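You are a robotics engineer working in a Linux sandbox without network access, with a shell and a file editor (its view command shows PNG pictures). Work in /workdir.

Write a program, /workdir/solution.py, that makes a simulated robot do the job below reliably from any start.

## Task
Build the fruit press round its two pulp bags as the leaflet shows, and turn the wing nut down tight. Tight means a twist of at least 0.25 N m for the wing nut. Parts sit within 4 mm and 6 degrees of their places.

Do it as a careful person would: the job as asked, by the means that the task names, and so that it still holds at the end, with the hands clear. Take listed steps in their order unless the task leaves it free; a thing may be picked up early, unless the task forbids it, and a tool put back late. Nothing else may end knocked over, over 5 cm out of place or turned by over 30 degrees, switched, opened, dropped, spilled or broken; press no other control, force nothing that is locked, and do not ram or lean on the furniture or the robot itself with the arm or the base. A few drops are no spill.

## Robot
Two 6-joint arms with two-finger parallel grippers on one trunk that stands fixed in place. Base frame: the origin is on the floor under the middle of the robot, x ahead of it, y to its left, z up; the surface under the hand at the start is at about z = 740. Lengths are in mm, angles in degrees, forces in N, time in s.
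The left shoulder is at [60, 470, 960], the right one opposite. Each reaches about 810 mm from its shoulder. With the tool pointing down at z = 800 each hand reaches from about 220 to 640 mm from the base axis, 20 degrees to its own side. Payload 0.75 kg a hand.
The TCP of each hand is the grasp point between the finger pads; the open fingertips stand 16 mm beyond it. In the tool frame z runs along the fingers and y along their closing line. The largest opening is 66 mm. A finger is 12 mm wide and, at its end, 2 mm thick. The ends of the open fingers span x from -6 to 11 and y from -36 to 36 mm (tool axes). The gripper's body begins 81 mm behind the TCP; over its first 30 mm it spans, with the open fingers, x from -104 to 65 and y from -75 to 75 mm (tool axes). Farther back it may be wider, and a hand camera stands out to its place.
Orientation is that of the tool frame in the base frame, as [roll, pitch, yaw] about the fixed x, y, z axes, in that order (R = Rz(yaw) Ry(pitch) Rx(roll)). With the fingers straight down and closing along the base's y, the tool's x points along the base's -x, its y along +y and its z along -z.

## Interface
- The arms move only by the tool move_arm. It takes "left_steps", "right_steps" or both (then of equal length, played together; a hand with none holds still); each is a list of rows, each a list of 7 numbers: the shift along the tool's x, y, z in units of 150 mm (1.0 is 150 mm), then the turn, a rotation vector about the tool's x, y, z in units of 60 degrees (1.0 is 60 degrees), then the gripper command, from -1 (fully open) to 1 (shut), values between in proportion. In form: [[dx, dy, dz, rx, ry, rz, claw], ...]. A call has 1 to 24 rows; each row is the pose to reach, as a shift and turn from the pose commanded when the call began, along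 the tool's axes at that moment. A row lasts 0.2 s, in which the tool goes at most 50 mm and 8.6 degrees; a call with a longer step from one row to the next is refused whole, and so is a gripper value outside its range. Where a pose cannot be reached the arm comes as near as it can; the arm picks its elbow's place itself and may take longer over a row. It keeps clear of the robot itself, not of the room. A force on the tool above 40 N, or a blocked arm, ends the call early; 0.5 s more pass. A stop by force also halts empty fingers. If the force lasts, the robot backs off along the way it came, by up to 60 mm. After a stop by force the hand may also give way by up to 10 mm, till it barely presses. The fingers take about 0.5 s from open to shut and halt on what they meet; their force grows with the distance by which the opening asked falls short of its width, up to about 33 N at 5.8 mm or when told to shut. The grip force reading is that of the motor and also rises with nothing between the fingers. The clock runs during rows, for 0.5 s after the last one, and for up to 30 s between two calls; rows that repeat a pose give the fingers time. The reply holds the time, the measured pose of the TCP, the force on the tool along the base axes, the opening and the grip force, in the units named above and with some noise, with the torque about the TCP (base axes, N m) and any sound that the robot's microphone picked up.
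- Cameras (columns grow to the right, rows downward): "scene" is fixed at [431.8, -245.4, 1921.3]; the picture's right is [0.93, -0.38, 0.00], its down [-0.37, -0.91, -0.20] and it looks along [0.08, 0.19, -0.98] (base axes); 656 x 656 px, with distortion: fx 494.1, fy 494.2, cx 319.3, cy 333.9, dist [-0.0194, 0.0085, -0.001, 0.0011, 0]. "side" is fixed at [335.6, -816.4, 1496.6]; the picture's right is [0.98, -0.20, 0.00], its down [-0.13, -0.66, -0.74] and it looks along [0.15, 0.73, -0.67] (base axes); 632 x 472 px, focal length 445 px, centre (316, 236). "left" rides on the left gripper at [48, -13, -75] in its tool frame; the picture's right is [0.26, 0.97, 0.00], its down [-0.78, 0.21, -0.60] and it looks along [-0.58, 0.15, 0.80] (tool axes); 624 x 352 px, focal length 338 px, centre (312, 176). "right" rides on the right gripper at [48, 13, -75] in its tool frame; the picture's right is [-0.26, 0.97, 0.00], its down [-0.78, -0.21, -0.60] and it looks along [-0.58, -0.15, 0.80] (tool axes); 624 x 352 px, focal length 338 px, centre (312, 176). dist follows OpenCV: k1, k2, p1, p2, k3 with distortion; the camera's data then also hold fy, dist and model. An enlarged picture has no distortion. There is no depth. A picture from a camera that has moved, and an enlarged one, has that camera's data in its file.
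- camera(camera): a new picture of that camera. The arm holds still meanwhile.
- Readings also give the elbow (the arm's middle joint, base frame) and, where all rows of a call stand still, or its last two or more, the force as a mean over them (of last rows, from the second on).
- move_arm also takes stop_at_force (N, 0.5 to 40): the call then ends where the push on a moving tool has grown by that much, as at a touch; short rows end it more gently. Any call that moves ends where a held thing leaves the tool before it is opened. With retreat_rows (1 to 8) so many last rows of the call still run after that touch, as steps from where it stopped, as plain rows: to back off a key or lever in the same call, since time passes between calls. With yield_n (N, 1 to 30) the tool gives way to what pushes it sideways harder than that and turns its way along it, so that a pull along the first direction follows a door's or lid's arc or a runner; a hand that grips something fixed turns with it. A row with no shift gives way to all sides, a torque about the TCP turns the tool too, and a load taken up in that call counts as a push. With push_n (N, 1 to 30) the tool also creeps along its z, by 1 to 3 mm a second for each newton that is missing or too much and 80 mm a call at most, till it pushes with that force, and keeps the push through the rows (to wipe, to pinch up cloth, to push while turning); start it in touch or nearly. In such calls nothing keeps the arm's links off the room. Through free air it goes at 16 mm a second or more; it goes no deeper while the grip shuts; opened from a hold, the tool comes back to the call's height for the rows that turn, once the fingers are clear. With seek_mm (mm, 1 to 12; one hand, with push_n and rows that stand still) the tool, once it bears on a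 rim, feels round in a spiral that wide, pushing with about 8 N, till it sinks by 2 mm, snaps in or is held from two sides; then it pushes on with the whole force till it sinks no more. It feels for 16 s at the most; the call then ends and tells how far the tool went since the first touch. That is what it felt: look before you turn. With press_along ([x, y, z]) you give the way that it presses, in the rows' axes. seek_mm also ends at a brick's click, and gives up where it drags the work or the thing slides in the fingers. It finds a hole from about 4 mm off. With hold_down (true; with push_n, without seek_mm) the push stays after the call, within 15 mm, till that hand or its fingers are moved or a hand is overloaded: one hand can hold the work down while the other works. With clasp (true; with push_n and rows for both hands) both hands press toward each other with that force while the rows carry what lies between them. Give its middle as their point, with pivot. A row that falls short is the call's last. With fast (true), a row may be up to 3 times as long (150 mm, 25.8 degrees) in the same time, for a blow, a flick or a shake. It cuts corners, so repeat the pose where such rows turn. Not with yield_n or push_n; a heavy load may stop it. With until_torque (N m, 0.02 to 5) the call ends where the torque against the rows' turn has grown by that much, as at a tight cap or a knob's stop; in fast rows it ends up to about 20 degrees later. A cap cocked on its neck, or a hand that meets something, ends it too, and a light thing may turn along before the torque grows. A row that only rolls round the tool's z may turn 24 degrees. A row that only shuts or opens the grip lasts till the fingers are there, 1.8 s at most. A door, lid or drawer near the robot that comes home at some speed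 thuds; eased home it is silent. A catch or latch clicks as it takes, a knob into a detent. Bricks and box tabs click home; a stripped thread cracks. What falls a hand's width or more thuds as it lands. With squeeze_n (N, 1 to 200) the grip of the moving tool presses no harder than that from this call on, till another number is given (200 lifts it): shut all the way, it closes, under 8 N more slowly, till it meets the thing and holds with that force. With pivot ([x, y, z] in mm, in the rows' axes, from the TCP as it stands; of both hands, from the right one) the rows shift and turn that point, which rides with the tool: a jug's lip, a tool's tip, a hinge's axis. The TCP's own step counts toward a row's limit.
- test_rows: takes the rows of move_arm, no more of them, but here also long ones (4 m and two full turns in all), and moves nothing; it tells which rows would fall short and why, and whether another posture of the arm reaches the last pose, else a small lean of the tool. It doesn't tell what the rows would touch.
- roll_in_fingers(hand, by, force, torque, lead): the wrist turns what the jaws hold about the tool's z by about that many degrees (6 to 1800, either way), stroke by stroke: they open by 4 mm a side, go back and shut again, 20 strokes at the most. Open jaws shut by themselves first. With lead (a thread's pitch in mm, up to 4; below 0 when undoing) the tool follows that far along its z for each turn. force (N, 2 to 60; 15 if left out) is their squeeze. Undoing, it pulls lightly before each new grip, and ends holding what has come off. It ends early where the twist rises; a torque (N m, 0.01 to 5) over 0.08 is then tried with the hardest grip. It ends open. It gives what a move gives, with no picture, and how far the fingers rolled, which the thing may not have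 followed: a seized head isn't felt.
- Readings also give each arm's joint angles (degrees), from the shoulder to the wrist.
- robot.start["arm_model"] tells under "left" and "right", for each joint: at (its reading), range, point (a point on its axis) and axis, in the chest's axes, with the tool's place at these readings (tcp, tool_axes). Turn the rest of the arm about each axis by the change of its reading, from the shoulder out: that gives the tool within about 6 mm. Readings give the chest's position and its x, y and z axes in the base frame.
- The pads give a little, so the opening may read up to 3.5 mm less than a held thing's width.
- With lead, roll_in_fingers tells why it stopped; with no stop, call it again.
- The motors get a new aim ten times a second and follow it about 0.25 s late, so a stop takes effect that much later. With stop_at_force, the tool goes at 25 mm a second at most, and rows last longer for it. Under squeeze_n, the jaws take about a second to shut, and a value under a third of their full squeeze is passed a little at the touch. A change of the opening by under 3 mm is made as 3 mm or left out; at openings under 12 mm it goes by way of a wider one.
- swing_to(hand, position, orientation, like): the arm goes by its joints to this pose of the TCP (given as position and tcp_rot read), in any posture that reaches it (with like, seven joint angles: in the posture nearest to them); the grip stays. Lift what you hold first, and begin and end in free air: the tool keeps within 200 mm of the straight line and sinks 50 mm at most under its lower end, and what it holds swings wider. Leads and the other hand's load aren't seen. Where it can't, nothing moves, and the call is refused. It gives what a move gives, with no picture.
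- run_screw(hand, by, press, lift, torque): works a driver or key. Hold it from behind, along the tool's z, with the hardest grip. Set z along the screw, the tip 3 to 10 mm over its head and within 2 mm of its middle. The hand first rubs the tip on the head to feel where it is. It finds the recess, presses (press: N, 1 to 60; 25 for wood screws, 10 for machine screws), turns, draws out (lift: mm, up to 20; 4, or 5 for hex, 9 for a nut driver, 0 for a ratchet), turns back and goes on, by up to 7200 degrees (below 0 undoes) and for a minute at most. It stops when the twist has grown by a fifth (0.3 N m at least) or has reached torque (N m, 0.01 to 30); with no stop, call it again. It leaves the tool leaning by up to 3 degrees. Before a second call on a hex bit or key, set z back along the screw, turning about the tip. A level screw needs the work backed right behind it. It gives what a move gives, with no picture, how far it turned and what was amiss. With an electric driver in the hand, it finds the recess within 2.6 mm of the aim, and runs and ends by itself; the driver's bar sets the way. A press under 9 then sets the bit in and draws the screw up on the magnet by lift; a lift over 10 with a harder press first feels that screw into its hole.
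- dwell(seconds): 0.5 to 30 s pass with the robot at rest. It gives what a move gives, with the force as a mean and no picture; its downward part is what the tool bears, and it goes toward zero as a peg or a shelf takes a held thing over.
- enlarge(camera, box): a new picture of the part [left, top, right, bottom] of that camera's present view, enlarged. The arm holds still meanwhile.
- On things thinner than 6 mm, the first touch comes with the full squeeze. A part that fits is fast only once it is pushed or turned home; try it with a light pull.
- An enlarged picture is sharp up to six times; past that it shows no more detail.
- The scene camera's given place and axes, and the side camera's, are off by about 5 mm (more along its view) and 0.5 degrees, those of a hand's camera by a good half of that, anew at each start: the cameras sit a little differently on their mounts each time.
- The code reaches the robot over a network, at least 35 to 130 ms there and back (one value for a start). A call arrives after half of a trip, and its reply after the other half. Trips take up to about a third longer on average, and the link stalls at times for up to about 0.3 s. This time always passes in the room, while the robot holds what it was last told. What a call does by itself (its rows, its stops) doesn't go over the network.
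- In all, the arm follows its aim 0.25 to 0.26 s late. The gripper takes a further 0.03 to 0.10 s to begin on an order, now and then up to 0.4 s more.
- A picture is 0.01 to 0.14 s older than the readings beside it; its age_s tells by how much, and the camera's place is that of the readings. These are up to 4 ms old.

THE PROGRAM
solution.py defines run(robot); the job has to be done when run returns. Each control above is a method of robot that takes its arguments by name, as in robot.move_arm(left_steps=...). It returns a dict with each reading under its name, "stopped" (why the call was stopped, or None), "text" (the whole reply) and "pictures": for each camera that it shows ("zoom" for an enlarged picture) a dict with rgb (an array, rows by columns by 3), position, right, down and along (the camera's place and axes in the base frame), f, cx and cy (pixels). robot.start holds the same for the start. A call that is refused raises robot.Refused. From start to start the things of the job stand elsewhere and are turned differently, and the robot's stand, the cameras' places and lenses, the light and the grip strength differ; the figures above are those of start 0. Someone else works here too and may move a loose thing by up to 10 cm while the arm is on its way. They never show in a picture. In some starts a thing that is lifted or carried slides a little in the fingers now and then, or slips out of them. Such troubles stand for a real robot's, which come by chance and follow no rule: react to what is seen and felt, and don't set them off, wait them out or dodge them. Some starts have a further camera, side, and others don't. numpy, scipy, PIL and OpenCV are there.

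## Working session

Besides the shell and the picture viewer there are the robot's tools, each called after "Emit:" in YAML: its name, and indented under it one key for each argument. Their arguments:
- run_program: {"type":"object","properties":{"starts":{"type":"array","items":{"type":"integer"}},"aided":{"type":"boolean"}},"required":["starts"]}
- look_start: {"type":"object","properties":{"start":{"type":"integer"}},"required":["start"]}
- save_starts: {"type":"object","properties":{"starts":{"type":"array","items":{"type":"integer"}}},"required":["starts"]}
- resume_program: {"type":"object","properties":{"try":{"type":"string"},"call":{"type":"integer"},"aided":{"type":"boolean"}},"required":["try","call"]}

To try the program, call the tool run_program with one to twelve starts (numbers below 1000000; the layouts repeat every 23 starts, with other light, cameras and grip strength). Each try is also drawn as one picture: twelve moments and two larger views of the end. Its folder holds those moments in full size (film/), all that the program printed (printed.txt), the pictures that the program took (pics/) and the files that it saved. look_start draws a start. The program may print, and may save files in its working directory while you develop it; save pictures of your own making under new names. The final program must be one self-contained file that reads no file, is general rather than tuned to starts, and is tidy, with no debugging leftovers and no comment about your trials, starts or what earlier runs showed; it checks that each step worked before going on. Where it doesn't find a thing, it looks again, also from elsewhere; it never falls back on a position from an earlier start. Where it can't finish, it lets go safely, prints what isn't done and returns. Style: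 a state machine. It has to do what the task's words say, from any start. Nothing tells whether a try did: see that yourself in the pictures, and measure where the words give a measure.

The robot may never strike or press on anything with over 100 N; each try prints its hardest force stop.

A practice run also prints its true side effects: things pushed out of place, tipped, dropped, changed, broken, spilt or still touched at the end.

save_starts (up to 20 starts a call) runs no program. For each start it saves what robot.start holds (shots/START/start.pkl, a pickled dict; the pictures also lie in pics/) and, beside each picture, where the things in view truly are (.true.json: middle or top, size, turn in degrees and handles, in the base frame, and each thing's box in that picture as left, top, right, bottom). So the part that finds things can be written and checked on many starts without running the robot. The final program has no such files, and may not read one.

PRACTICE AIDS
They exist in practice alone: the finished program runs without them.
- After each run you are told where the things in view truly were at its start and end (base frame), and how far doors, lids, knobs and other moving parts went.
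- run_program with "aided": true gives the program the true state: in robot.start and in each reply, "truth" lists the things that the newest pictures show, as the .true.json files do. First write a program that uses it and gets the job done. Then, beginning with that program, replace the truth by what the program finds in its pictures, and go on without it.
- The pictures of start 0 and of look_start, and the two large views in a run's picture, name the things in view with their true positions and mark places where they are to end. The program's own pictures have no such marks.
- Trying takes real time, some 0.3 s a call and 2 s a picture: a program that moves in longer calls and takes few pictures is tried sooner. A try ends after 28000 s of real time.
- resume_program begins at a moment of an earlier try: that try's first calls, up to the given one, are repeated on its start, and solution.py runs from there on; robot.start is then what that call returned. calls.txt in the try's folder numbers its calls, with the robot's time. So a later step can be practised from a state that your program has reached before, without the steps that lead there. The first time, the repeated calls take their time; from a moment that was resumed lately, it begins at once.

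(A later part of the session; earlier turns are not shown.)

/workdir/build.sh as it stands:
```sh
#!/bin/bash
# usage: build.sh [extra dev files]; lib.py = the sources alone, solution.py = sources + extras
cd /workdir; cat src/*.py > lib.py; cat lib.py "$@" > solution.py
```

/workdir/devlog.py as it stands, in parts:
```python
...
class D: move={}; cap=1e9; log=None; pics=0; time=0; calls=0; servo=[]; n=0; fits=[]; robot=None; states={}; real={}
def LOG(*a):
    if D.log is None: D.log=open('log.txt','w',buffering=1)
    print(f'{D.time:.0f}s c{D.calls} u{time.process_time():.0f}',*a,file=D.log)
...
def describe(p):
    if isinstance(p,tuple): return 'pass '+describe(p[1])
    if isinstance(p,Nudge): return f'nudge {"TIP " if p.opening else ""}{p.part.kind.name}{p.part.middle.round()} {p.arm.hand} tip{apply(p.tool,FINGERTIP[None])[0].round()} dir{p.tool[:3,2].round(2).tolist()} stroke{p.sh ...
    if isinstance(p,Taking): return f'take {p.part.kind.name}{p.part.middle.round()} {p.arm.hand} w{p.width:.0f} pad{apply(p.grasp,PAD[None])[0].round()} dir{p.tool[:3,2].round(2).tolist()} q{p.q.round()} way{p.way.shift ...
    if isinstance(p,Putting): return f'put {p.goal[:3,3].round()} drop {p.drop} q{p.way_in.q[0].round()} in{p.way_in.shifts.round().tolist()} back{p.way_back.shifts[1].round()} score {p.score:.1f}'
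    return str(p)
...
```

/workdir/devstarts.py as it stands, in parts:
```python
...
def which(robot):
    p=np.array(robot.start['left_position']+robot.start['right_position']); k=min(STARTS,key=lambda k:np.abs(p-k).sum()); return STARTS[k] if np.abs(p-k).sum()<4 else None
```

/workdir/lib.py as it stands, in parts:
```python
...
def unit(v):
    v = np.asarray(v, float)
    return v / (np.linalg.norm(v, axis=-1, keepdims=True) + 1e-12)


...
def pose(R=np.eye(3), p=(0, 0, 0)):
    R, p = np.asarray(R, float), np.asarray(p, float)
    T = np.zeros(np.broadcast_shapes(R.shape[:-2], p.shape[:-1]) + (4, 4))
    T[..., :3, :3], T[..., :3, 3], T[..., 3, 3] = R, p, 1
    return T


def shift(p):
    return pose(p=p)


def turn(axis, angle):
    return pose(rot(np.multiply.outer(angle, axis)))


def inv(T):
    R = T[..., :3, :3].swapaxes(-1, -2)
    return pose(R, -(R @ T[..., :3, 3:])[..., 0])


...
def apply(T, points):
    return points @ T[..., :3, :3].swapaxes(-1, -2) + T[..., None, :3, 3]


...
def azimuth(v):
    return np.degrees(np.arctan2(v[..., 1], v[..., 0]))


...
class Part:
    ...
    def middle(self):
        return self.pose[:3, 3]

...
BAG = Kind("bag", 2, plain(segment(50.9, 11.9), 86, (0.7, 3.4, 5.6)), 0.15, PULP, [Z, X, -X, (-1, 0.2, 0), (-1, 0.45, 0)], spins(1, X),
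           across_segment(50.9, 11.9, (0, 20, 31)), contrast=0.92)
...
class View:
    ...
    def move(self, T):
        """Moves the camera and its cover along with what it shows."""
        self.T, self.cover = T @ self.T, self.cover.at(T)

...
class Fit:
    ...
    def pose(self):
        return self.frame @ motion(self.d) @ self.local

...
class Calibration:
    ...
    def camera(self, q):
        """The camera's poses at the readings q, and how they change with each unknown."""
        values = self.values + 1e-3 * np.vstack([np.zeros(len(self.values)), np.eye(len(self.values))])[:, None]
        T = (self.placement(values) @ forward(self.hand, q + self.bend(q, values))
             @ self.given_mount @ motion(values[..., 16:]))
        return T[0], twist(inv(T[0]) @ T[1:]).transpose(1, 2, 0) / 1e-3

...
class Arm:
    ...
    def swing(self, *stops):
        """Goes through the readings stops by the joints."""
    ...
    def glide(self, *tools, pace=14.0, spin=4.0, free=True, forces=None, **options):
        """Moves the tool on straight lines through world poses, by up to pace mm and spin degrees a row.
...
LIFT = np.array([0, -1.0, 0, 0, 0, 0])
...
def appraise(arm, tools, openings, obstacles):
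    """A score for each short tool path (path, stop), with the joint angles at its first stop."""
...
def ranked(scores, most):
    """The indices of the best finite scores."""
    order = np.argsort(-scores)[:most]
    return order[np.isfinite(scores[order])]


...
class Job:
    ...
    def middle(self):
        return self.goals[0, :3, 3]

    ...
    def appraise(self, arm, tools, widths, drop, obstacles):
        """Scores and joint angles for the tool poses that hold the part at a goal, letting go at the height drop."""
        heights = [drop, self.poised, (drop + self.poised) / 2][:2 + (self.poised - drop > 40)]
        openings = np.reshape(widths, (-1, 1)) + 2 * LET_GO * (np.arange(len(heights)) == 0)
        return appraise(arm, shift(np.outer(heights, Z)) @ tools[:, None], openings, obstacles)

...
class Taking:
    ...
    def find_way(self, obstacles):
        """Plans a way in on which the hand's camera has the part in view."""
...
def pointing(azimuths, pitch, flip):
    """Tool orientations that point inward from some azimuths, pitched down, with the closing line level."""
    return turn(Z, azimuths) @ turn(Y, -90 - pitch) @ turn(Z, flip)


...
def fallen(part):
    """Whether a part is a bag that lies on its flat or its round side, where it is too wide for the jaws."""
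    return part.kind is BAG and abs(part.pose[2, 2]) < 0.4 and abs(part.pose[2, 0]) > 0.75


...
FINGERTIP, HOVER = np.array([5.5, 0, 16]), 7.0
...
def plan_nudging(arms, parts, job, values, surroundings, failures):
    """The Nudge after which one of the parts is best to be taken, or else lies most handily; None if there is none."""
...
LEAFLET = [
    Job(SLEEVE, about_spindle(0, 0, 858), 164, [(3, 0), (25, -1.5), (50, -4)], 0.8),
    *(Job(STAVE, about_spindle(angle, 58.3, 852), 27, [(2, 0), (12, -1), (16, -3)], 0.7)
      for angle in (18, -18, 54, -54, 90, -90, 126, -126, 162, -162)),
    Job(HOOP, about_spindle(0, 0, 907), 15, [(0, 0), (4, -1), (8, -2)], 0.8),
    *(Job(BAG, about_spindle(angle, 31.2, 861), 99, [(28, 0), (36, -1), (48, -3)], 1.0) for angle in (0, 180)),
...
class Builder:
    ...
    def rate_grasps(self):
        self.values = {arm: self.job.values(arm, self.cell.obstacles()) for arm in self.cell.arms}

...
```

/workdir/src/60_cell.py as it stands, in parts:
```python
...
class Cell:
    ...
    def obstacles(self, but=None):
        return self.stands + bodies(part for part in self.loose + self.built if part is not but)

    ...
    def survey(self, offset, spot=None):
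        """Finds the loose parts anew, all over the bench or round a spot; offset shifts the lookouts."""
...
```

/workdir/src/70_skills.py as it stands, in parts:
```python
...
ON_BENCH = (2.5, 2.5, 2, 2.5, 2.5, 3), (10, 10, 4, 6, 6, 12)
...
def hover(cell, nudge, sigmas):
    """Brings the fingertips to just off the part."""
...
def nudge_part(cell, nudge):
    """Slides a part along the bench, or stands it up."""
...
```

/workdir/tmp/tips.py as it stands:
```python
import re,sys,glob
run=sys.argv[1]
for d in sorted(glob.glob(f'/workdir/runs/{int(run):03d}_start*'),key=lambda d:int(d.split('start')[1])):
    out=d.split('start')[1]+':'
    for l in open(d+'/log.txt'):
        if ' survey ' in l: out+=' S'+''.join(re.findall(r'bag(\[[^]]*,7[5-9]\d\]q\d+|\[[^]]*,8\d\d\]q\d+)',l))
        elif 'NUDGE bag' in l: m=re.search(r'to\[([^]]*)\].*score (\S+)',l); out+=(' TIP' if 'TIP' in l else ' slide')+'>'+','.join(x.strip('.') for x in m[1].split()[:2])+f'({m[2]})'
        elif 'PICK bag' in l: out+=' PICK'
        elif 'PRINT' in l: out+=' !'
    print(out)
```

Emit:
run_program:
  starts: [1,4,9,10,19,30,32,39]

```text
start 1: the program ran to its end; ended at 330 s after 224 calls; force stops 0; side effects: none; picture: runs/022_start1/film.png
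truly, at the start (base frame, mm): spindle sleeve middle [405.0, -125.0, 792.0], turned -90.0 degrees; stave middle [633.0, 531.0, 745.0], turned -12.0 degrees; stave middle [419.0, 357.0, 812.0], turned -45.0 degrees; stave middle [637.0, 383.0, 802.0], turned 0.0 degrees; stave middle [381.0, 76.0, 757.0], turned 46.0 degrees; stave middle [490.0, 400.0, 767.0], turned -177.0 degrees; stave middle [681.0, 326.0, 757.0], turned 178.0 degrees; stave middle [679.0, 174.0, 757.0], turned -166.0 degrees; stave middle [379.0, 348.0, 757.0], turned -21.0 degrees; stave middle [585.0, 431.0, 757.0], turned 174.0 degrees; stave middle [496.0, 429.0, 757.0], turned 2.0 degrees; top hoop middle [444.0, 234.0, 761.0], turned -179.0 degrees; pulp bag middle [677.0, -175.0, 795.0], turned 139.0 degrees; half-round board middle [560.0, -165.0, 763.0], turned -90.0 degrees; press block middle [694.0, -264.0, 762.0], turned -159.0 degrees; pulp bag middle [540.0, -446.0, 760.0], turned -134.0 degrees
truly, at the end (base frame, mm): spindle sleeve middle [405.0, -125.0, 792.0], turned -90.0 degrees; stave middle [633.0, 531.0, 745.0], turned -12.0 degrees; stave middle [419.0, 357.0, 812.0], turned -45.0 degrees; stave middle [637.0, 383.0, 802.0], turned 0.0 degrees; stave middle [381.0, 76.0, 757.0], turned 46.0 degrees; stave middle [490.0, 400.0, 767.0], turned -177.0 degrees; stave middle [681.0, 326.0, 757.0], turned 178.0 degrees; stave middle [679.0, 174.0, 757.0], turned -166.0 degrees; stave middle [379.0, 348.0, 757.0], turned -21.0 degrees; stave middle [585.0, 431.0, 757.0], turned 174.0 degrees; stave middle [496.0, 429.0, 757.0], turned 2.0 degrees; top hoop middle [444.0, 234.0, 761.0], turned -179.0 degrees; pulp bag middle [677.0, -175.0, 795.0], turned 139.0 degrees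; half-round board middle [560.0, -165.0, 763.0], turned -90.0 degrees; press block middle [694.0, -264.0, 762.0], turned -159.0 degrees; pulp bag middle [532.0, -483.0, 760.0], turned -98.0 degrees
cut off
time 330 calls 224 pics 97 cpu 61

start 4: the program ran to its end; ended at 333 s after 212 calls; force stops 0; side effects: none; picture: runs/022_start4/film.png
truly, at the start (base frame, mm): spindle sleeve middle [355.0, -175.0, 792.0], turned -90.0 degrees; stave middle [601.0, 107.0, 757.0], turned -175.0 degrees; stave middle [296.0, 111.0, 752.0], turned 0.0 degrees; stave middle [525.0, 217.0, 812.0], turned -111.0 degrees; stave middle [432.0, 168.0, 757.0], turned 174.0 degrees; stave middle [340.0, 135.0, 757.0], turned 174.0 degrees; stave middle [697.0, 421.0, 745.0], turned -63.0 degrees; stave middle [644.0, 86.0, 800.0], turned 174.0 degrees; stave middle [584.0, 422.0, 755.0], turned 90.0 degrees; stave middle [561.0, 150.0, 812.0], turned -22.0 degrees; stave middle [708.0, 298.0, 745.0], turned 161.0 degrees; top hoop middle [388.0, 308.0, 761.0], turned -124.0 degrees; pulp bag middle [624.0, -213.0, 795.0], turned 114.0 degrees; half-round board middle [325.0, -51.0, 763.0], turned -165.0 degrees; press block middle [322.0, -119.0, 764.0], turned -173.0 degrees; pulp bag middle [696.0, -335.0, 760.0], turned 99.0 degrees
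truly, at the end (base frame, mm): spindle sleeve middle [355.0, -175.0, 792.0], turned -90.0 degrees; stave middle [601.0, 107.0, 757.0], turned -175.0 degrees; stave middle [296.0, 111.0, 752.0], turned 0.0 degrees; stave middle [525.0, 217.0, 812.0], turned -111.0 degrees; stave middle [432.0, 168.0, 757.0], turned 174.0 degrees; stave middle [340.0, 135.0, 757.0], turned 174.0 degrees; stave middle [697.0, 421.0, 745.0], turned -63.0 degrees; stave middle [644.0, 86.0, 800.0], turned 174.0 degrees; stave middle [584.0, 422.0, 755.0], turned 90.0 degrees; stave middle [561.0, 150.0, 812.0], turned -22.0 degrees; stave middle [708.0, 298.0, 745.0], turned 161.0 degrees; top hoop middle [388.0, 308.0, 761.0], turned -124.0 degrees; pulp bag middle [624.0, -213.0, 795.0], turned 114.0 degrees; half-round board middle [325.0, -51.0, 763.0], turned -165.0 degrees; press block middle [322.0, -119.0, 764.0], turned -173.0 degrees; pulp bag middle [745.0, -337.0, 760.0], turned 94.0 degrees
cut off
time 333 calls 212 pics 86 cpu 59

start 9: the program ran to its end; ended at 330 s after 218 calls; force stops 0; side effects: none; picture: runs/022_start9/film.png
truly, at the start (base frame, mm): spindle sleeve middle [355.0, -175.0, 792.0], turned -90.0 degrees; stave middle [598.0, 493.0, 745.0], turned -173.0 degrees; stave middle [398.0, 447.0, 745.0], turned 78.0 degrees; stave middle [435.0, 197.0, 776.0], turned 141.0 degrees; stave middle [538.0, 396.0, 812.0], turned 147.0 degrees; stave middle [357.0, 86.0, 757.0], turned 171.0 degrees; stave middle [638.0, 386.0, 756.0], turned -180.0 degrees; stave middle [485.0, 364.0, 757.0], turned -144.0 degrees; stave middle [521.0, 116.0, 757.0], turned 171.0 degrees; stave middle [565.0, 326.0, 812.0], turned 0.0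 degrees; stave middle [408.0, 357.0, 757.0], turned 175.0 degrees; top hoop middle [395.0, 230.0, 761.0], turned -90.0 degrees; pulp bag middle [672.0, -156.0, 763.0], turned -32.0 degrees; half-round board middle [510.0, -215.0, 763.0], turned -90.0 degrees; press block middle [570.0, -286.0, 764.0], turned 100.0 degrees; pulp bag middle [604.0, -439.0, 795.0], turned 96.0 degrees
truly, at the end (base frame, mm): spindle sleeve middle [355.0, -175.0, 792.0], turned -90.0 degrees; stave middle [598.0, 493.0, 745.0], turned -173.0 degrees; stave middle [398.0, 447.0, 745.0], turned 78.0 degrees; stave middle [435.0, 197.0, 776.0], turned 141.0 degrees; stave middle [538.0, 396.0, 812.0], turned 147.0 degrees; stave middle [357.0, 86.0, 757.0], turned 171.0 degrees; stave middle [638.0, 386.0, 756.0], turned -180.0 degrees; stave middle [485.0, 364.0, 757.0], turned -142.0 degrees; stave middle [521.0, 116.0, 757.0], turned 171.0 degrees; stave middle [565.0, 326.0, 812.0], turned 0.0 degrees; stave middle [408.0, 357.0, 757.0], turned 176.0 degrees; top hoop middle [395.0, 230.0, 761.0], turned -90.0 degrees; pulp bag middle [723.0, -129.0, 760.0], turned -72.0 degrees; half-round board middle [510.0, -215.0, 763.0], turned -90.0 degrees; press block middle [570.0, -286.0, 764.0], turned 100.0 degrees; pulp bag middle [604.0, -439.0, 795.0], turned 96.0 degrees
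cut off
time 330 calls 218 pics 95 cpu 52

start 10: the program ran to its end; ended at 332 s after 241 calls; force stops 1, the hardest at 40 N; side effects: none; picture: runs/022_start10/film.png
truly, at the start (base frame, mm): spindle sleeve middle [355.0, -175.0, 792.0], turned -90.0 degrees; stave middle [410.0, 370.0, 757.0], turned -150.0 degrees; stave middle [378.0, 114.0, 757.0], turned 174.0 degrees; stave middle [332.0, 9.0, 757.0], turned -10.0 degrees; stave middle [480.0, 233.0, 812.0], turned -29.0 degrees; stave middle [487.0, 122.0, 757.0], turned 174.0 degrees; stave middle [528.0, 471.0, 745.0], turned 4.0 degrees; stave middle [683.0, 153.0, 752.0], turned 180.0 degrees; stave middle [709.0, 341.0, 745.0], turned -61.0 degrees; stave middle [643.0, 418.0, 752.0], turned -108.0 degrees; stave middle [483.0, 332.0, 757.0], turned 174.0 degrees; top hoop middle [350.0, 227.0, 761.0], turned 13.0 degrees; pulp bag middle [583.0, -280.0, 795.0], turned 82.0 degrees; half-round board middle [510.0, -215.0, 763.0], turned -90.0 degrees; press block middle [438.0, -232.0, 764.0], turned 104.0 degrees; pulp bag middle [553.0, -513.0, 760.0], turned 176.0 degrees
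truly, at the end (base frame, mm): spindle sleeve middle [355.0, -175.0, 792.0], turned -90.0 degrees; stave middle [410.0, 370.0, 757.0], turned -150.0 degrees; stave middle [378.0, 114.0, 757.0], turned 174.0 degrees; stave middle [332.0, 9.0, 757.0], turned -10.0 degrees; stave middle [480.0, 233.0, 812.0], turned -29.0 degrees; stave middle [487.0, 122.0, 757.0], turned 174.0 degrees; stave middle [528.0, 471.0, 745.0], turned 4.0 degrees; stave middle [683.0, 153.0, 752.0], turned 180.0 degrees; stave middle [709.0, 341.0, 745.0], turned -61.0 degrees; stave middle [643.0, 418.0, 752.0], turned -108.0 degrees; stave middle [483.0, 332.0, 757.0], turned 174.0 degrees; top hoop middle [350.0, 227.0, 761.0], turned 13.0 degrees; pulp bag middle [583.0, -280.0, 795.0], turned 82.0 degrees; half-round board middle [510.0, -215.0, 763.0], turned -90.0 degrees; press block middle [438.0, -232.0, 764.0], turned 104.0 degrees; pulp bag middle [639.0, -518.0, 760.0], turned -171.0 degrees
NUDGE: the right arm stopped: stopped in row 12 (right hand): the force on the tool passed its limit at 40 N (the readings are from after the stop); the commanded pose is now the measured one
cut off
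time 332 calls 241 pics 99 cpu 60

start 19: the program ran to its end; ended at 332 s after 230 calls; force stops 0; side effects: none; picture: runs/022_start19/film.png
truly, at the start (base frame, mm): spindle sleeve middle [355.0, -175.0, 792.0], turned -90.0 degrees; stave middle [521.0, 419.0, 800.0], turned 95.0 degrees; stave middle [494.0, 390.0, 757.0], turned -115.0 degrees; stave middle [456.0, 113.0, 757.0], turned 170.0 degrees; stave middle [575.0, 258.0, 812.0], turned -64.0 degrees; stave middle [377.0, 349.0, 757.0], turned 170.0 degrees; stave middle [476.0, 344.0, 812.0], turned 154.0 degrees; stave middle [619.0, 385.0, 757.0], turned -171.0 degrees; stave middle [313.0, 112.0, 757.0], turned 6.0 degrees; stave middle [520.0, 169.0, 813.0], turned 0.0 degrees; stave middle [484.0, 192.0, 812.0], turned -71.0 degrees; top hoop middle [365.0, 234.0, 761.0], turned -104.0 degrees; pulp bag middle [624.0, -233.0, 795.0], turned -42.0 degrees; half-round board middle [495.0, -282.0, 763.0], turned 101.0 degrees; press block middle [315.0, 18.0, 764.0], turned 97.0 degrees; pulp bag middle [689.0, -359.0, 766.0], turned 125.0 degrees
truly, at the end (base frame, mm): spindle sleeve middle [355.0, -175.0, 792.0], turned -90.0 degrees; stave middle [521.0, 419.0, 800.0], turned 95.0 degrees; stave middle [494.0, 390.0, 757.0], turned -115.0 degrees; stave middle [456.0, 113.0, 757.0], turned 172.0 degrees; stave middle [575.0, 258.0, 812.0], turned -64.0 degrees; stave middle [377.0, 349.0, 757.0], turned 172.0 degrees; stave middle [476.0, 344.0, 812.0], turned 154.0 degrees; stave middle [619.0, 385.0, 757.0], turned -171.0 degrees; stave middle [313.0, 112.0, 757.0], turned 6.0 degrees; stave middle [520.0, 169.0, 813.0], turned 0.0 degrees; stave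 middle [484.0, 192.0, 812.0], turned -71.0 degrees; top hoop middle [365.0, 234.0, 761.0], turned -104.0 degrees; pulp bag middle [624.0, -233.0, 795.0], turned -42.0 degrees; half-round board middle [495.0, -282.0, 763.0], turned 101.0 degrees; press block middle [315.0, 18.0, 764.0], turned 97.0 degrees; pulp bag middle [727.0, -329.0, 760.0], turned 123.0 degrees
cut off
time 332 calls 230 pics 99 cpu 61

start 30: the program ran to its end; ended at 335 s after 229 calls; force stops 0; side effects: none; picture: runs/022_start30/film.png
truly, at the start (base frame, mm): spindle sleeve middle [355.0, -175.0, 792.0], turned -90.0 degrees; stave middle [619.0, 362.0, 764.0], turned 87.0 degrees; stave middle [525.0, 284.0, 812.0], turned -90.0 degrees; stave middle [489.0, 110.0, 757.0], turned 173.0 degrees; stave middle [459.0, 398.0, 757.0], turned -103.0 degrees; stave middle [356.0, 64.0, 757.0], turned 173.0 degrees; stave middle [598.0, 118.0, 757.0], turned 179.0 degrees; stave middle [389.0, 113.0, 757.0], turned 173.0 degrees; stave middle [700.0, 326.0, 745.0], turned -37.0 degrees; stave middle [654.0, 421.0, 754.0], turned 0.0 degrees; stave middle [639.0, 259.0, 756.0], turned 0.0 degrees; top hoop middle [393.0, 258.0, 761.0], turned 72.0 degrees; pulp bag middle [619.0, -228.0, 795.0], turned -160.0 degrees; half-round board middle [497.0, -230.0, 763.0], turned -119.0 degrees; press block middle [430.0, -215.0, 764.0], turned -90.0 degrees; pulp bag middle [695.0, -369.0, 760.0], turned 105.0 degrees
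truly, at the end (base frame, mm): spindle sleeve middle [355.0, -175.0, 792.0], turned -90.0 degrees; stave middle [619.0, 362.0, 764.0], turned 87.0 degrees; stave middle [525.0, 284.0, 812.0], turned -90.0 degrees; stave middle [489.0, 110.0, 757.0], turned 173.0 degrees; stave middle [459.0, 398.0, 757.0], turned -103.0 degrees; stave middle [356.0, 64.0, 757.0], turned 173.0 degrees; stave middle [598.0, 118.0, 757.0], turned 179.0 degrees; stave middle [389.0, 113.0, 757.0], turned 173.0 degrees; stave middle [700.0, 326.0, 745.0], turned -37.0 degrees; stave middle [654.0, 421.0, 754.0], turned 0.0 degrees; stave middle [639.0, 259.0, 756.0], turned 0.0 degrees; top hoop middle [393.0, 258.0, 761.0], turned 72.0 degrees; pulp bag middle [619.0, -228.0, 795.0], turned -160.0 degrees; half-round board middle [497.0, -230.0, 763.0], turned -119.0 degrees; press block middle [430.0, -215.0, 764.0], turned -90.0 degrees; pulp bag middle [747.0, -362.0, 760.0], turned 112.0 degrees
cut off
time 335 calls 229 pics 99 cpu 74

start 32: the program ran to its end; ended at 333 s after 218 calls; force stops 0; side effects: none; picture: runs/022_start32/film.png
truly, at the start (base frame, mm): spindle sleeve middle [355.0, -175.0, 792.0], turned -90.0 degrees; stave middle [598.0, 493.0, 745.0], turned -173.0 degrees; stave middle [398.0, 447.0, 745.0], turned 78.0 degrees; stave middle [435.0, 197.0, 776.0], turned 141.0 degrees; stave middle [538.0, 396.0, 812.0], turned 147.0 degrees; stave middle [357.0, 86.0, 757.0], turned 171.0 degrees; stave middle [639.0, 386.0, 756.0], turned 180.0 degrees; stave middle [485.0, 364.0, 757.0], turned -144.0 degrees; stave middle [521.0, 116.0, 757.0], turned 171.0 degrees; stave middle [565.0, 326.0, 812.0], turned 0.0 degrees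; stave middle [409.0, 357.0, 757.0], turned 175.0 degrees; top hoop middle [395.0, 230.0, 761.0], turned -90.0 degrees; pulp bag middle [672.0, -156.0, 763.0], turned -32.0 degrees; half-round board middle [510.0, -215.0, 763.0], turned -90.0 degrees; press block middle [570.0, -286.0, 764.0], turned 100.0 degrees; pulp bag middle [604.0, -439.0, 795.0], turned 96.0 degrees
truly, at the end (base frame, mm): spindle sleeve middle [355.0, -175.0, 792.0], turned -90.0 degrees; stave middle [598.0, 493.0, 745.0], turned -173.0 degrees; stave middle [398.0, 447.0, 745.0], turned 78.0 degrees; stave middle [435.0, 197.0, 776.0], turned 141.0 degrees; stave middle [538.0, 396.0, 812.0], turned 147.0 degrees; stave middle [357.0, 86.0, 757.0], turned 171.0 degrees; stave middle [639.0, 386.0, 756.0], turned 180.0 degrees; stave middle [485.0, 364.0, 757.0], turned -141.0 degrees; stave middle [521.0, 116.0, 757.0], turned 171.0 degrees; stave middle [565.0, 326.0, 812.0], turned 0.0 degrees; stave middle [409.0, 357.0, 757.0], turned 176.0 degrees; top hoop middle [395.0, 230.0, 761.0], turned -90.0 degrees; pulp bag middle [736.0, -163.0, 760.0], turned -73.0 degrees; half-round board middle [510.0, -215.0, 763.0], turned -90.0 degrees; press block middle [570.0, -286.0, 764.0], turned 100.0 degrees; pulp bag middle [604.0, -439.0, 795.0], turned 96.0 degrees
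cut off
time 333 calls 218 pics 96 cpu 68

start 39: the program ran to its end; ended at 331 s after 215 calls; force stops 0; side effects: none; picture: runs/022_start39/film.png
truly, at the start (base frame, mm): spindle sleeve middle [355.0, -175.0, 792.0], turned -90.0 degrees; stave middle [433.0, 329.0, 757.0], turned 170.0 degrees; stave middle [704.0, 229.0, 745.0], turned -167.0 degrees; stave middle [362.0, -12.0, 757.0], turned 169.0 degrees; stave middle [728.0, 350.0, 745.0], turned 23.0 degrees; stave middle [371.0, 71.0, 757.0], turned 170.0 degrees; stave middle [704.0, 180.0, 745.0], turned -175.0 degrees; stave middle [477.0, 125.0, 757.0], turned 170.0 degrees; stave middle [472.0, 389.0, 757.0], turned -140.0 degrees; stave middle [584.0, 363.0, 757.0], turned 174.0 degrees; stave middle [330.0, 24.0, 757.0], turned 7.0 degrees; top hoop middle [356.0, 209.0, 761.0], turned 102.0 degrees; pulp bag middle [606.0, -232.0, 795.0], turned -167.0 degrees; half-round board middle [510.0, -215.0, 763.0], turned -90.0 degrees; press block middle [545.0, -380.0, 764.0], turned -47.0 degrees; pulp bag middle [686.0, -291.0, 760.0], turned -45.0 degrees
truly, at the end (base frame, mm): spindle sleeve middle [355.0, -175.0, 792.0], turned -90.0 degrees; stave middle [433.0, 329.0, 757.0], turned 170.0 degrees; stave middle [704.0, 229.0, 745.0], turned -167.0 degrees; stave middle [362.0, -12.0, 757.0], turned 169.0 degrees; stave middle [728.0, 350.0, 745.0], turned 23.0 degrees; stave middle [371.0, 71.0, 757.0], turned 170.0 degrees; stave middle [704.0, 180.0, 745.0], turned -175.0 degrees; stave middle [477.0, 125.0, 757.0], turned 170.0 degrees; stave middle [472.0, 389.0, 757.0], turned -140.0 degrees; stave middle [584.0, 363.0, 757.0], turned 174.0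 degrees; stave middle [330.0, 24.0, 757.0], turned 7.0 degrees; top hoop middle [356.0, 209.0, 761.0], turned 102.0 degrees; pulp bag middle [606.0, -232.0, 795.0], turned -167.0 degrees; half-round board middle [510.0, -215.0, 763.0], turned -90.0 degrees; press block middle [545.0, -380.0, 764.0], turned -47.0 degrees; pulp bag middle [743.0, -218.0, 760.0], turned -14.0 degrees
CHOOSE: no bag can be taken
cut off
time 331 calls 215 pics 94 cpu 71
```

```bash
cd /workdir; python tmp/tips.py 22 | sed 's/S\[[^]]*,79[4-7]\]q[0-9]*/S/g'; for s in 4 1; do grep -A14 "NUDGE bag nudge TIP" runs/022_start$s/log.txt | grep "NUDGE\|mm miss" | tail -9 | cut -c1-150; done
```

```text
1: S[-30,-477,759]q68 slide>-22,-503(3.4) S[-21,-481,758]q61 slide>-59,-519(3.4) S[-38,-512,761]q58 TIP>-97,-504(2.2) S[-38,-513,760]q64 TIP>-96,-505(-4.8) S[-39,-512,762]q61 TIP>-99,-501(-11.1)
4: S[175,-317,762]q63 TIP>117,-326(-19.5) S[174,-315,762]q67 slide>200,-317(4.0) S[199,-316,762]q61 TIP>141,-310(-18.4) S[200,-316,764]q66 slide>221,-325(4.0) S[222,-317,761]q64 TIP>164,-321(2.1)
9: S[152,-135,762]q65 TIP>120,-185(-18.6) S[177,-135,759]q64 TIP>144,-182(-20.0) S[178,-135,759]q65 TIP>144,-182(-27.0) S[179,-135,759]q67 slide>185,-116(3.2) S[189,-121,760]q59 slide>201,-104(2.0)
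10: S[32,-494,759]q66 slide>21,-517(4.0) S[28,-514,758]q63 TIP>22,-457(3.9) ! S[27,-513,758]q63 TIP>23,-456(-3.1) S[62,-260,798]q64[26,-512,760]q65 slide>55,-519(3.9) S[27,-513,758]q70 slide>109,-501(2.5) S[116,-515,764]q59 TIP>58,-525(2.3)
19: S[169,-341,768]q62 TIP>119,-377(-17.3) S[172,-337,770]q69 TIP>120,-371(-24.5) S[173,-333,763]q60 slide>195,-327(4.0) S[193,-322,762]q63 TIP>150,-363(-17.4) S[193,-322,763]q69 slide>201,-306(4.0) S[206,-311,762]q66 TIP>157,-343(4.3)
30: S[173,-350,762]q63 TIP>116,-366(-18.6) S[173,-350,763]q68 slide>202,-356(4.0) S[204,-347,763]q71 TIP>147,-360(3.3) S[204,-348,765]q65 TIP>147,-361(-3.6) S[204,-348,764]q62 slide>227,-351(3.9) S[227,-343,762]q64 TIP>170,-364(3.8)
32: S[151,-136,763]q63 TIP>119,-186(-18.5) S[168,-134,759]q67 TIP>124,-172(-25.5) S[177,-143,760]q61 TIP>123,-166(-26.2) S[178,-145,759]q64 slide>205,-141(2.7) S[202,-143,761]q68 slide>220,-149(2.4)
39: S[166,-272,760]q56 TIP>125,-313(-17.3) S[173,-277,761]q66 slide>209,-242(2.2) S[202,-243,759]q62 slide>204,-215(2.1) S[214,-218,759]q60 slide>214,-188(2.1) S[223,-200,758]q63 !
217s c137 u45   glide r 35mm miss [0.8 1.  1.6] F [-15.  -4.   2.] open 23.9
222s c138 u45   glide r 93mm miss [-2.1  0.7  1.4] F [11.  3. -5.] open 23.9
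224s c139 u45   glide r 73mm miss [-2.5  0.6  1.4] F [ 9.  3. -5.] open 23.9
312s c203 u58 NUDGE bag nudge TIP bag[ 222. -317.  761.] right tip[ 201. -318.  790.] dir[0.53, 0.04, -0.85] stroke[-88.  -7. -18.] to[ 164. -321.  78
323s c206 u59   glide r 2mm miss [-0.5  1.6  2.5] F [-10.  -3.   1.] open 23.9
324s c208 u59   glide r 32mm miss [-0.1 -0.5  2.3] F [-11.  -2.   0.] open 23.9
326s c210 u59   glide r 15mm miss [1.1 0.9 1.3] F [-11.  -3.   2.] open 23.9
328s c211 u59   glide r 33mm miss [-0.2  0.8  2.3] F [-13.  -3.   2.] open 23.9
333s c212 u59   glide r 90mm miss [-0.1  0.  -0.9] F [10.  3. -6.] open 23.9
253s c170 u49   glide r 1mm miss [-0.3  0.2 -0.9] F [ 2. -0. -3.] open 24.1
258s c171 u49   glide r 91mm miss [-1.1 -0.8 -1.6] F [ 4.  0. -6.] open 24.1
260s c172 u49   glide r 70mm miss [-0.2  0.6 -0.2] F [-1.  1. -6.] open 24.1
284s c197 u59 NUDGE bag nudge TIP bag[ -39. -512.  762.] right tip[ -58. -509.  793.] dir[0.73, -0.13, -0.67] stroke[-87.  15. -18.] to[ -99. -501.  7
300s c200 u59   glide r 3mm miss [-0.1  0.5  0.2] F [ 2. -0. -5.] open 24.1
302s c202 u59   glide r 39mm miss [-1.6 -0.4 -1. ] F [-4.  0.  4.] open 24.1
304s c204 u59   glide r 35mm miss [ 1.1  0.6 -0.6] F [-4.  1.  4.] open 24.1
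309s c205 u59   glide r 91mm miss [-0.9 -0.2  0.4] F [ 3. -0. -6.] open 24.1
311s c206 u59   glide r 69mm miss [-0.6 -0.2 -1.2] F [ 1. -0. -6.] open 24.1
```

```bash
cd /workdir && cat > tmp/m_exp.py <<'E'
def main(b):
    s=which(b.cell.robot); cell=b.cell; L=LEAFLET; D.cap=400; b.jobs=L[12:13]; G=globals()
    if s in (4,7,24): tp=tippings; G['tippings']=lambda *a:[n for n in tp(*a) if n.score>-10]
    b.start(); b.survey(); b.rate_grasps()
    p=[p for p in cell.loose if fallen(p)][0]; B=cell.arms[1].calibration.base; last=[p.middle]; oth=[o.middle for o in cell.loose if o.kind is BAG and o is not p][0]
    def truth():
        for cam in ('right','scene'):
            r=cell.robot.camera(camera=cam)
            ts=[t for t in r.get('truth',[]) if t['name']=='pulp bag' and np.linalg.norm(apply(B,np.array([t['centre']]))[0]-oth)>30]
            if ts: last[0]=apply(B,np.array([ts[0]['centre']]))[0]; return last[0],ts[0]['yaw'],ts[0]['tilt']
        return last[0],0,-1
    c0,y0,_=truth(); P0=p.pose.copy()
    def update():
        c,y,t=truth()
        if t>60: p.pose=shift((c-c0)+P0[:3,3])@turn(Z,(y-y0+90)%180-90)@shift(-P0[:3,3])@P0
        return c,t
    V=[('P',0,22,10,10,0),('R',1,20,8,8,0),('Q',0,19,12,7,1),('S',1,16,9,6,1)]; k=s; first=True
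    while True:
      try:
        update(); n=plan_nudging(cell.arms,[p],b.job,b.values,cell.obstacles,[]); LOG('NUDGE',describe(n))
        if not n: return
        if not n.opening: nudge_part(cell,n); continue
        name,roll,d,N0,N1,fol=V[k%len(V)]; k+=1; arm=n.arm; ahead=unit(n.shifts[-1]*[1,1,0]); tip=apply(n.tool,FINGERTIP[None])[0]-(d-22)*ahead; ob=cell.obstacles(p)
        pit,fl=np.array(list(itertools.product((46,52,58,64),(90,-90) if roll else (0,180)))).T; n.opening=0. if roll else 24.
        tools=shift(tip)@pointing(azimuth(ahead),pit,fl)@shift(-FINGERTIP); sc,q=appraise(arm,shift(n.shifts[[0,3,6]])@tools[:,None],n.opening,ob)
        for i in ranked(sc-pit/6,8):
            n.approach,n.q=inv(p.pose)@tools[i],q[i]
            if n.find_way(ob): break
        else: LOG('TROUBLE no way',name); continue
        hover(cell,n,ON_BENCH); T=n.tool; c1,_,t1=truth(); sink=-(10+2*roll)*Z
        xs=np.arange(0,71,7.); out=f'{name} {"step" if n.score<-10 else "free"} {"round" if p.pose[2,0]>0 else "flat"} p{pit[i]} az{azimuth(-ahead):.0f} x{p.middle[0]:.0f}:'
        Ns=np.interp(xs,(25,60),(N0,N1)); zs=np.interp(xs,(35,50,70),(0,-6,-14))*fol
        def note():
            c,y,t=truth(); tip=apply(arm.tool,FINGERTIP[None])[0]-p.middle; F=B[:3,:3]@D.move[arm.hand+'_contact_force']
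            return f' [{tip@ahead:.0f},{tip[2]:.0f} F{F[2]:.0f} b{(c-c1)@ahead:.0f} t{t}]'
        tools=shift(sink+np.outer(xs,ahead)+np.outer(zs,Z))@T; Fs=(np.outer(0.25*Ns*(xs<30)*(xs>0),ahead)-np.outer(Ns,Z))
        if first and n.score<-10:
            for Tk,f in zip(tools[:9],Fs): arm.glide(Tk,pace=6,forces=f); out+=note()
        else: arm.glide(*tools,pace=8,forces=Fs)
        first=False
        arm.glide(shift(16*ahead+12*Z)@arm.tool); c,t=update(); out+=f' END t{t} moved {(c-c1)@ahead:.0f}'; LOG('RESULT',out)
        if t<45:
            start=shift(c+36*ahead+20*Z)@pointing(azimuth(ahead),46,fl[i])@shift(-FINGERTIP)
            arm.glide(start); arm.glide(shift(-16*ahead)@start,shift(-46*ahead+16*Z)@start,free=False); arm.glide(shift(16*Z)@start)
        arm.glide(shift(50*Z)@arm.tool)
      except Trouble as e:
        LOG('TROUBLE',e); arm=cell.arms[1]; arm.swing(arm.q+5*LIFT)
E
./build.sh devlog.py devstarts.py tmp/m_exp.py
```

```text
(no output)
```

Emit:
run_program:
  starts: [4,7,24,9,16,19,27]
  aided: true

```text
start 4: the program ran to its end; ended at 401 s after 253 calls; force stops 0; side effects: none; picture: runs/023_start4/film.png
truly, at the start (base frame, mm): spindle sleeve middle [355.0, -175.0, 792.0], turned -90.0 degrees; stave middle [601.0, 107.0, 757.0], turned -175.0 degrees; stave middle [296.0, 111.0, 752.0], turned 0.0 degrees; stave middle [525.0, 217.0, 812.0], turned -111.0 degrees; stave middle [432.0, 168.0, 757.0], turned 174.0 degrees; stave middle [340.0, 135.0, 757.0], turned 174.0 degrees; stave middle [697.0, 421.0, 745.0], turned -63.0 degrees; stave middle [644.0, 86.0, 800.0], turned 174.0 degrees; stave middle [584.0, 422.0, 755.0], turned 90.0 degrees; stave middle [561.0, 150.0, 812.0], turned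 -22.0 degrees; stave middle [708.0, 298.0, 745.0], turned 161.0 degrees; top hoop middle [388.0, 308.0, 761.0], turned -124.0 degrees; pulp bag middle [624.0, -213.0, 795.0], turned 114.0 degrees; half-round board middle [325.0, -51.0, 763.0], turned -165.0 degrees; press block middle [322.0, -119.0, 764.0], turned -173.0 degrees; pulp bag middle [696.0, -335.0, 760.0], turned 99.0 degrees
truly, at the end (base frame, mm): spindle sleeve middle [351.0, -175.0, 792.0], turned -90.0 degrees; stave middle [599.0, 106.0, 757.0], turned -175.0 degrees; stave middle [294.0, 112.0, 752.0], turned 0.0 degrees; stave middle [524.0, 216.0, 812.0], turned -112.0 degrees; stave middle [430.0, 168.0, 757.0], turned 174.0 degrees; stave middle [338.0, 136.0, 757.0], turned 174.0 degrees; stave middle [697.0, 421.0, 745.0], turned -63.0 degrees; stave middle [644.0, 86.0, 800.0], turned 174.0 degrees; stave middle [585.0, 421.0, 755.0], turned 90.0 degrees; stave middle [559.0, 149.0, 812.0], turned -22.0 degrees; stave middle [708.0, 298.0, 745.0], turned 161.0 degrees; top hoop middle [387.0, 308.0, 761.0], turned -124.0 degrees; pulp bag middle [620.0, -214.0, 795.0], turned 114.0 degrees; half-round board middle [322.0, -50.0, 763.0], turned -165.0 degrees; press block middle [319.0, -118.0, 764.0], turned -173.0 degrees; pulp bag middle [799.0, -331.0, 760.0], turned 106.0 degrees
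cut off
time 401 calls 253 pics 81 cpu 73

start 7: the program ran to its end; ended at 403 s after 267 calls; force stops 0; side effects: none; picture: runs/023_start7/film.png
truly, at the start (base frame, mm): spindle sleeve middle [355.0, -175.0, 792.0], turned -90.0 degrees; stave middle [619.0, 362.0, 764.0], turned 87.0 degrees; stave middle [525.0, 284.0, 812.0], turned -90.0 degrees; stave middle [489.0, 110.0, 757.0], turned 173.0 degrees; stave middle [459.0, 398.0, 757.0], turned -103.0 degrees; stave middle [356.0, 64.0, 757.0], turned 173.0 degrees; stave middle [598.0, 118.0, 757.0], turned 179.0 degrees; stave middle [389.0, 113.0, 757.0], turned 173.0 degrees; stave middle [700.0, 326.0, 745.0], turned -37.0 degrees; stave middle [654.0, 421.0, 754.0], turned 0.0 degrees; stave middle [639.0, 259.0, 756.0], turned 0.0 degrees; top hoop middle [393.0, 258.0, 761.0], turned 72.0 degrees; pulp bag middle [619.0, -228.0, 795.0], turned -160.0 degrees; half-round board middle [497.0, -230.0, 763.0], turned -119.0 degrees; press block middle [430.0, -215.0, 764.0], turned -90.0 degrees; pulp bag middle [695.0, -369.0, 760.0], turned 105.0 degrees
truly, at the end (base frame, mm): spindle sleeve middle [352.0, -174.0, 792.0], turned -90.0 degrees; stave middle [619.0, 360.0, 764.0], turned 87.0 degrees; stave middle [524.0, 284.0, 812.0], turned -90.0 degrees; stave middle [487.0, 110.0, 757.0], turned 173.0 degrees; stave middle [459.0, 398.0, 757.0], turned -103.0 degrees; stave middle [354.0, 65.0, 757.0], turned 173.0 degrees; stave middle [596.0, 117.0, 757.0], turned 179.0 degrees; stave middle [387.0, 114.0, 757.0], turned 173.0 degrees; stave middle [700.0, 326.0, 745.0], turned -37.0 degrees; stave middle [655.0, 419.0, 754.0], turned 0.0 degrees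; stave middle [639.0, 258.0, 755.0], turned 0.0 degrees; top hoop middle [392.0, 259.0, 761.0], turned 71.0 degrees; pulp bag middle [615.0, -229.0, 795.0], turned -160.0 degrees; half-round board middle [494.0, -230.0, 763.0], turned -119.0 degrees; press block middle [427.0, -215.0, 764.0], turned -90.0 degrees; pulp bag middle [756.0, -361.0, 760.0], turned 100.0 degrees
cut off
time 403 calls 267 pics 84 cpu 74

start 24: the program ran to its end; ended at 401 s after 273 calls; force stops 3, the hardest at 42 N; side effects: none; picture: runs/023_start24/film.png
truly, at the start (base frame, mm): spindle sleeve middle [405.0, -125.0, 792.0], turned -90.0 degrees; stave middle [633.0, 531.0, 745.0], turned -12.0 degrees; stave middle [419.0, 357.0, 812.0], turned -45.0 degrees; stave middle [637.0, 383.0, 802.0], turned 0.0 degrees; stave middle [381.0, 76.0, 757.0], turned 46.0 degrees; stave middle [490.0, 400.0, 767.0], turned -177.0 degrees; stave middle [681.0, 326.0, 757.0], turned 178.0 degrees; stave middle [679.0, 174.0, 757.0], turned -166.0 degrees; stave middle [379.0, 348.0, 757.0], turned -21.0 degrees; stave middle [585.0, 431.0, 757.0], turned 174.0 degrees; stave middle [496.0, 429.0, 757.0], turned 2.0 degrees; top hoop middle [444.0, 234.0, 761.0], turned -179.0 degrees; pulp bag middle [677.0, -175.0, 795.0], turned 139.0 degrees; half-round board middle [560.0, -165.0, 763.0], turned -90.0 degrees; press block middle [694.0, -264.0, 762.0], turned -159.0 degrees; pulp bag middle [540.0, -446.0, 760.0], turned -134.0 degrees
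truly, at the end (base frame, mm): spindle sleeve middle [405.0, -125.0, 792.0], turned -90.0 degrees; stave middle [633.0, 531.0, 745.0], turned -12.0 degrees; stave middle [419.0, 357.0, 812.0], turned -45.0 degrees; stave middle [637.0, 384.0, 802.0], turned 0.0 degrees; stave middle [381.0, 76.0, 757.0], turned 45.0 degrees; stave middle [490.0, 400.0, 767.0], turned -177.0 degrees; stave middle [681.0, 326.0, 757.0], turned 178.0 degrees; stave middle [679.0, 174.0, 757.0], turned -166.0 degrees; stave middle [379.0, 348.0, 757.0], turned -19.0 degrees; stave middle [585.0, 431.0, 757.0], turned 171.0 degrees; stave middle [496.0, 429.0, 757.0], turned 3.0 degrees; top hoop middle [444.0, 234.0, 761.0], turned -179.0 degrees; pulp bag middle [677.0, -175.0, 795.0], turned 139.0 degrees; half-round board middle [560.0, -165.0, 763.0], turned -90.0 degrees; press block middle [694.0, -264.0, 762.0], turned -159.0 degrees; pulp bag middle [421.0, -460.0, 766.0], turned -115.0 degrees
cut off
time 401 calls 273 pics 95 cpu 83

start 9: the program ran to its end; ended at 403 s after 339 calls; force stops 1, the hardest at 40 N; side effects: none; picture: runs/023_start9/film.png
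truly, at the start (base frame, mm): spindle sleeve middle [355.0, -175.0, 792.0], turned -90.0 degrees; stave middle [598.0, 493.0, 745.0], turned -173.0 degrees; stave middle [398.0, 447.0, 745.0], turned 78.0 degrees; stave middle [435.0, 197.0, 776.0], turned 141.0 degrees; stave middle [538.0, 396.0, 812.0], turned 147.0 degrees; stave middle [357.0, 86.0, 757.0], turned 171.0 degrees; stave middle [638.0, 386.0, 756.0], turned -180.0 degrees; stave middle [485.0, 364.0, 757.0], turned -144.0 degrees; stave middle [521.0, 116.0, 757.0], turned 171.0 degrees; stave middle [565.0, 326.0, 812.0], turned 0.0 degrees; stave middle [408.0, 357.0, 757.0], turned 175.0 degrees; top hoop middle [395.0, 230.0, 761.0], turned -90.0 degrees; pulp bag middle [672.0, -156.0, 763.0], turned -32.0 degrees; half-round board middle [510.0, -215.0, 763.0], turned -90.0 degrees; press block middle [570.0, -286.0, 764.0], turned 100.0 degrees; pulp bag middle [604.0, -439.0, 795.0], turned 96.0 degrees
truly, at the end (base frame, mm): spindle sleeve middle [355.0, -175.0, 792.0], turned -90.0 degrees; stave middle [598.0, 493.0, 745.0], turned -173.0 degrees; stave middle [398.0, 447.0, 745.0], turned 78.0 degrees; stave middle [435.0, 197.0, 776.0], turned 141.0 degrees; stave middle [538.0, 396.0, 812.0], turned 147.0 degrees; stave middle [357.0, 86.0, 757.0], turned 171.0 degrees; stave middle [639.0, 386.0, 756.0], turned -180.0 degrees; stave middle [485.0, 364.0, 757.0], turned -141.0 degrees; stave middle [521.0, 116.0, 757.0], turned 171.0 degrees; stave middle [565.0, 326.0, 812.0], turned 0.0 degrees; stave middle [408.0, 357.0, 757.0], turned 176.0 degrees; top hoop middle [395.0, 230.0, 761.0], turned -90.0 degrees; pulp bag middle [707.0, -146.0, 760.0], turned -56.0 degrees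; half-round board middle [511.0, -215.0, 763.0], turned -88.0 degrees; press block middle [536.0, -303.0, 764.0], turned 102.0 degrees; pulp bag middle [604.0, -439.0, 795.0], turned 96.0 degrees
cut off
time 403 calls 339 pics 138 cpu 100

start 16: the program ran to its end; ended at 318 s after 230 calls; force stops 0; side effects: none; picture: runs/023_start16/film.png
truly, at the start (base frame, mm): spindle sleeve middle [355.0, -175.0, 792.0], turned -90.0 degrees; stave middle [433.0, 329.0, 757.0], turned 170.0 degrees; stave middle [704.0, 229.0, 745.0], turned -167.0 degrees; stave middle [362.0, -12.0, 757.0], turned 169.0 degrees; stave middle [728.0, 350.0, 745.0], turned 23.0 degrees; stave middle [371.0, 71.0, 757.0], turned 170.0 degrees; stave middle [704.0, 180.0, 745.0], turned -175.0 degrees; stave middle [477.0, 125.0, 757.0], turned 170.0 degrees; stave middle [472.0, 389.0, 757.0], turned -140.0 degrees; stave middle [584.0, 363.0, 757.0], turned 174.0 degrees; stave middle [330.0, 24.0, 757.0], turned 7.0 degrees; top hoop middle [356.0, 209.0, 761.0], turned 102.0 degrees; pulp bag middle [606.0, -232.0, 795.0], turned -167.0 degrees; half-round board middle [510.0, -215.0, 763.0], turned -90.0 degrees; press block middle [545.0, -380.0, 764.0], turned -47.0 degrees; pulp bag middle [686.0, -291.0, 760.0], turned -45.0 degrees
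truly, at the end (base frame, mm): spindle sleeve middle [354.0, -175.0, 792.0], turned -90.0 degrees; stave middle [433.0, 329.0, 757.0], turned 170.0 degrees; stave middle [704.0, 229.0, 745.0], turned -167.0 degrees; stave middle [361.0, -12.0, 757.0], turned 169.0 degrees; stave middle [728.0, 350.0, 745.0], turned 23.0 degrees; stave middle [371.0, 71.0, 757.0], turned 170.0 degrees; stave middle [704.0, 180.0, 745.0], turned -175.0 degrees; stave middle [477.0, 125.0, 757.0], turned 170.0 degrees; stave middle [472.0, 389.0, 757.0], turned -140.0 degrees; stave middle [584.0, 363.0, 757.0], turned 174.0 degrees; stave middle [329.0, 24.0, 757.0], turned 7.0 degrees; top hoop middle [356.0, 209.0, 761.0], turned 102.0 degrees; pulp bag middle [605.0, -232.0, 795.0], turned -167.0 degrees; half-round board middle [509.0, -215.0, 763.0], turned -90.0 degrees; press block middle [532.0, -386.0, 764.0], turned -55.0 degrees; pulp bag middle [782.0, -266.0, 760.0], turned -58.0 degrees
time 318 calls 230 pics 81 cpu 50

start 19: the program ran to its end; ended at 400 s after 286 calls; force stops 0; side effects: none; picture: runs/023_start19/film.png
truly, at the start (base frame, mm): spindle sleeve middle [355.0, -175.0, 792.0], turned -90.0 degrees; stave middle [521.0, 419.0, 800.0], turned 95.0 degrees; stave middle [494.0, 390.0, 757.0], turned -115.0 degrees; stave middle [456.0, 113.0, 757.0], turned 170.0 degrees; stave middle [575.0, 258.0, 812.0], turned -64.0 degrees; stave middle [377.0, 349.0, 757.0], turned 170.0 degrees; stave middle [476.0, 344.0, 812.0], turned 154.0 degrees; stave middle [619.0, 385.0, 757.0], turned -171.0 degrees; stave middle [313.0, 112.0, 757.0], turned 6.0 degrees; stave middle [520.0, 169.0, 813.0], turned 0.0 degrees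; stave middle [484.0, 192.0, 812.0], turned -71.0 degrees; top hoop middle [365.0, 234.0, 761.0], turned -104.0 degrees; pulp bag middle [624.0, -233.0, 795.0], turned -42.0 degrees; half-round board middle [495.0, -282.0, 763.0], turned 101.0 degrees; press block middle [315.0, 18.0, 764.0], turned 97.0 degrees; pulp bag middle [689.0, -359.0, 766.0], turned 125.0 degrees
truly, at the end (base frame, mm): spindle sleeve middle [354.0, -175.0, 792.0], turned -90.0 degrees; stave middle [521.0, 419.0, 800.0], turned 95.0 degrees; stave middle [494.0, 390.0, 757.0], turned -115.0 degrees; stave middle [456.0, 113.0, 757.0], turned 172.0 degrees; stave middle [575.0, 258.0, 812.0], turned -64.0 degrees; stave middle [377.0, 349.0, 757.0], turned 172.0 degrees; stave middle [476.0, 344.0, 812.0], turned 154.0 degrees; stave middle [619.0, 385.0, 757.0], turned -171.0 degrees; stave middle [313.0, 112.0, 757.0], turned 6.0 degrees; stave middle [520.0, 169.0, 813.0], turned 0.0 degrees; stave middle [484.0, 192.0, 812.0], turned -71.0 degrees; top hoop middle [365.0, 234.0, 761.0], turned -104.0 degrees; pulp bag middle [623.0, -233.0, 795.0], turned -42.0 degrees; half-round board middle [495.0, -282.0, 763.0], turned 101.0 degrees; press block middle [315.0, 18.0, 764.0], turned 97.0 degrees; pulp bag middle [753.0, -348.0, 760.0], turned 122.0 degrees
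cut off
time 400 calls 286 pics 100 cpu 73

start 27: the program ran to its end; ended at 401 s after 283 calls; force stops 0; side effects: none; picture: runs/023_start27/film.png
truly, at the start (base frame, mm): spindle sleeve middle [355.0, -175.0, 792.0], turned -90.0 degrees; stave middle [601.0, 107.0, 757.0], turned -175.0 degrees; stave middle [296.0, 111.0, 752.0], turned 0.0 degrees; stave middle [525.0, 217.0, 812.0], turned -111.0 degrees; stave middle [432.0, 168.0, 757.0], turned 174.0 degrees; stave middle [340.0, 135.0, 757.0], turned 174.0 degrees; stave middle [696.0, 422.0, 745.0], turned -63.0 degrees; stave middle [644.0, 86.0, 800.0], turned 174.0 degrees; stave middle [584.0, 422.0, 755.0], turned 90.0 degrees; stave middle [561.0, 150.0, 812.0], turned -22.0 degrees; stave middle [708.0, 298.0, 745.0], turned 161.0 degrees; top hoop middle [388.0, 308.0, 761.0], turned -124.0 degrees; pulp bag middle [624.0, -213.0, 795.0], turned 114.0 degrees; half-round board middle [325.0, -51.0, 763.0], turned -165.0 degrees; press block middle [322.0, -119.0, 764.0], turned -173.0 degrees; pulp bag middle [696.0, -335.0, 760.0], turned 99.0 degrees
truly, at the end (base frame, mm): spindle sleeve middle [353.0, -175.0, 792.0], turned -90.0 degrees; stave middle [600.0, 107.0, 757.0], turned -175.0 degrees; stave middle [295.0, 112.0, 752.0], turned 0.0 degrees; stave middle [524.0, 217.0, 812.0], turned -112.0 degrees; stave middle [431.0, 168.0, 757.0], turned 174.0 degrees; stave middle [339.0, 136.0, 757.0], turned 174.0 degrees; stave middle [696.0, 422.0, 745.0], turned -63.0 degrees; stave middle [644.0, 86.0, 800.0], turned 174.0 degrees; stave middle [584.0, 422.0, 755.0], turned 90.0 degrees; stave middle [560.0, 150.0, 812.0], turned -22.0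 degrees; stave middle [708.0, 298.0, 745.0], turned 161.0 degrees; top hoop middle [388.0, 308.0, 761.0], turned -124.0 degrees; pulp bag middle [622.0, -213.0, 795.0], turned 114.0 degrees; half-round board middle [323.0, -50.0, 763.0], turned -165.0 degrees; press block middle [320.0, -118.0, 764.0], turned -173.0 degrees; pulp bag middle [697.0, -335.0, 783.0], turned 83.0 degrees
cut off
time 401 calls 283 pics 97 cpu 63
```

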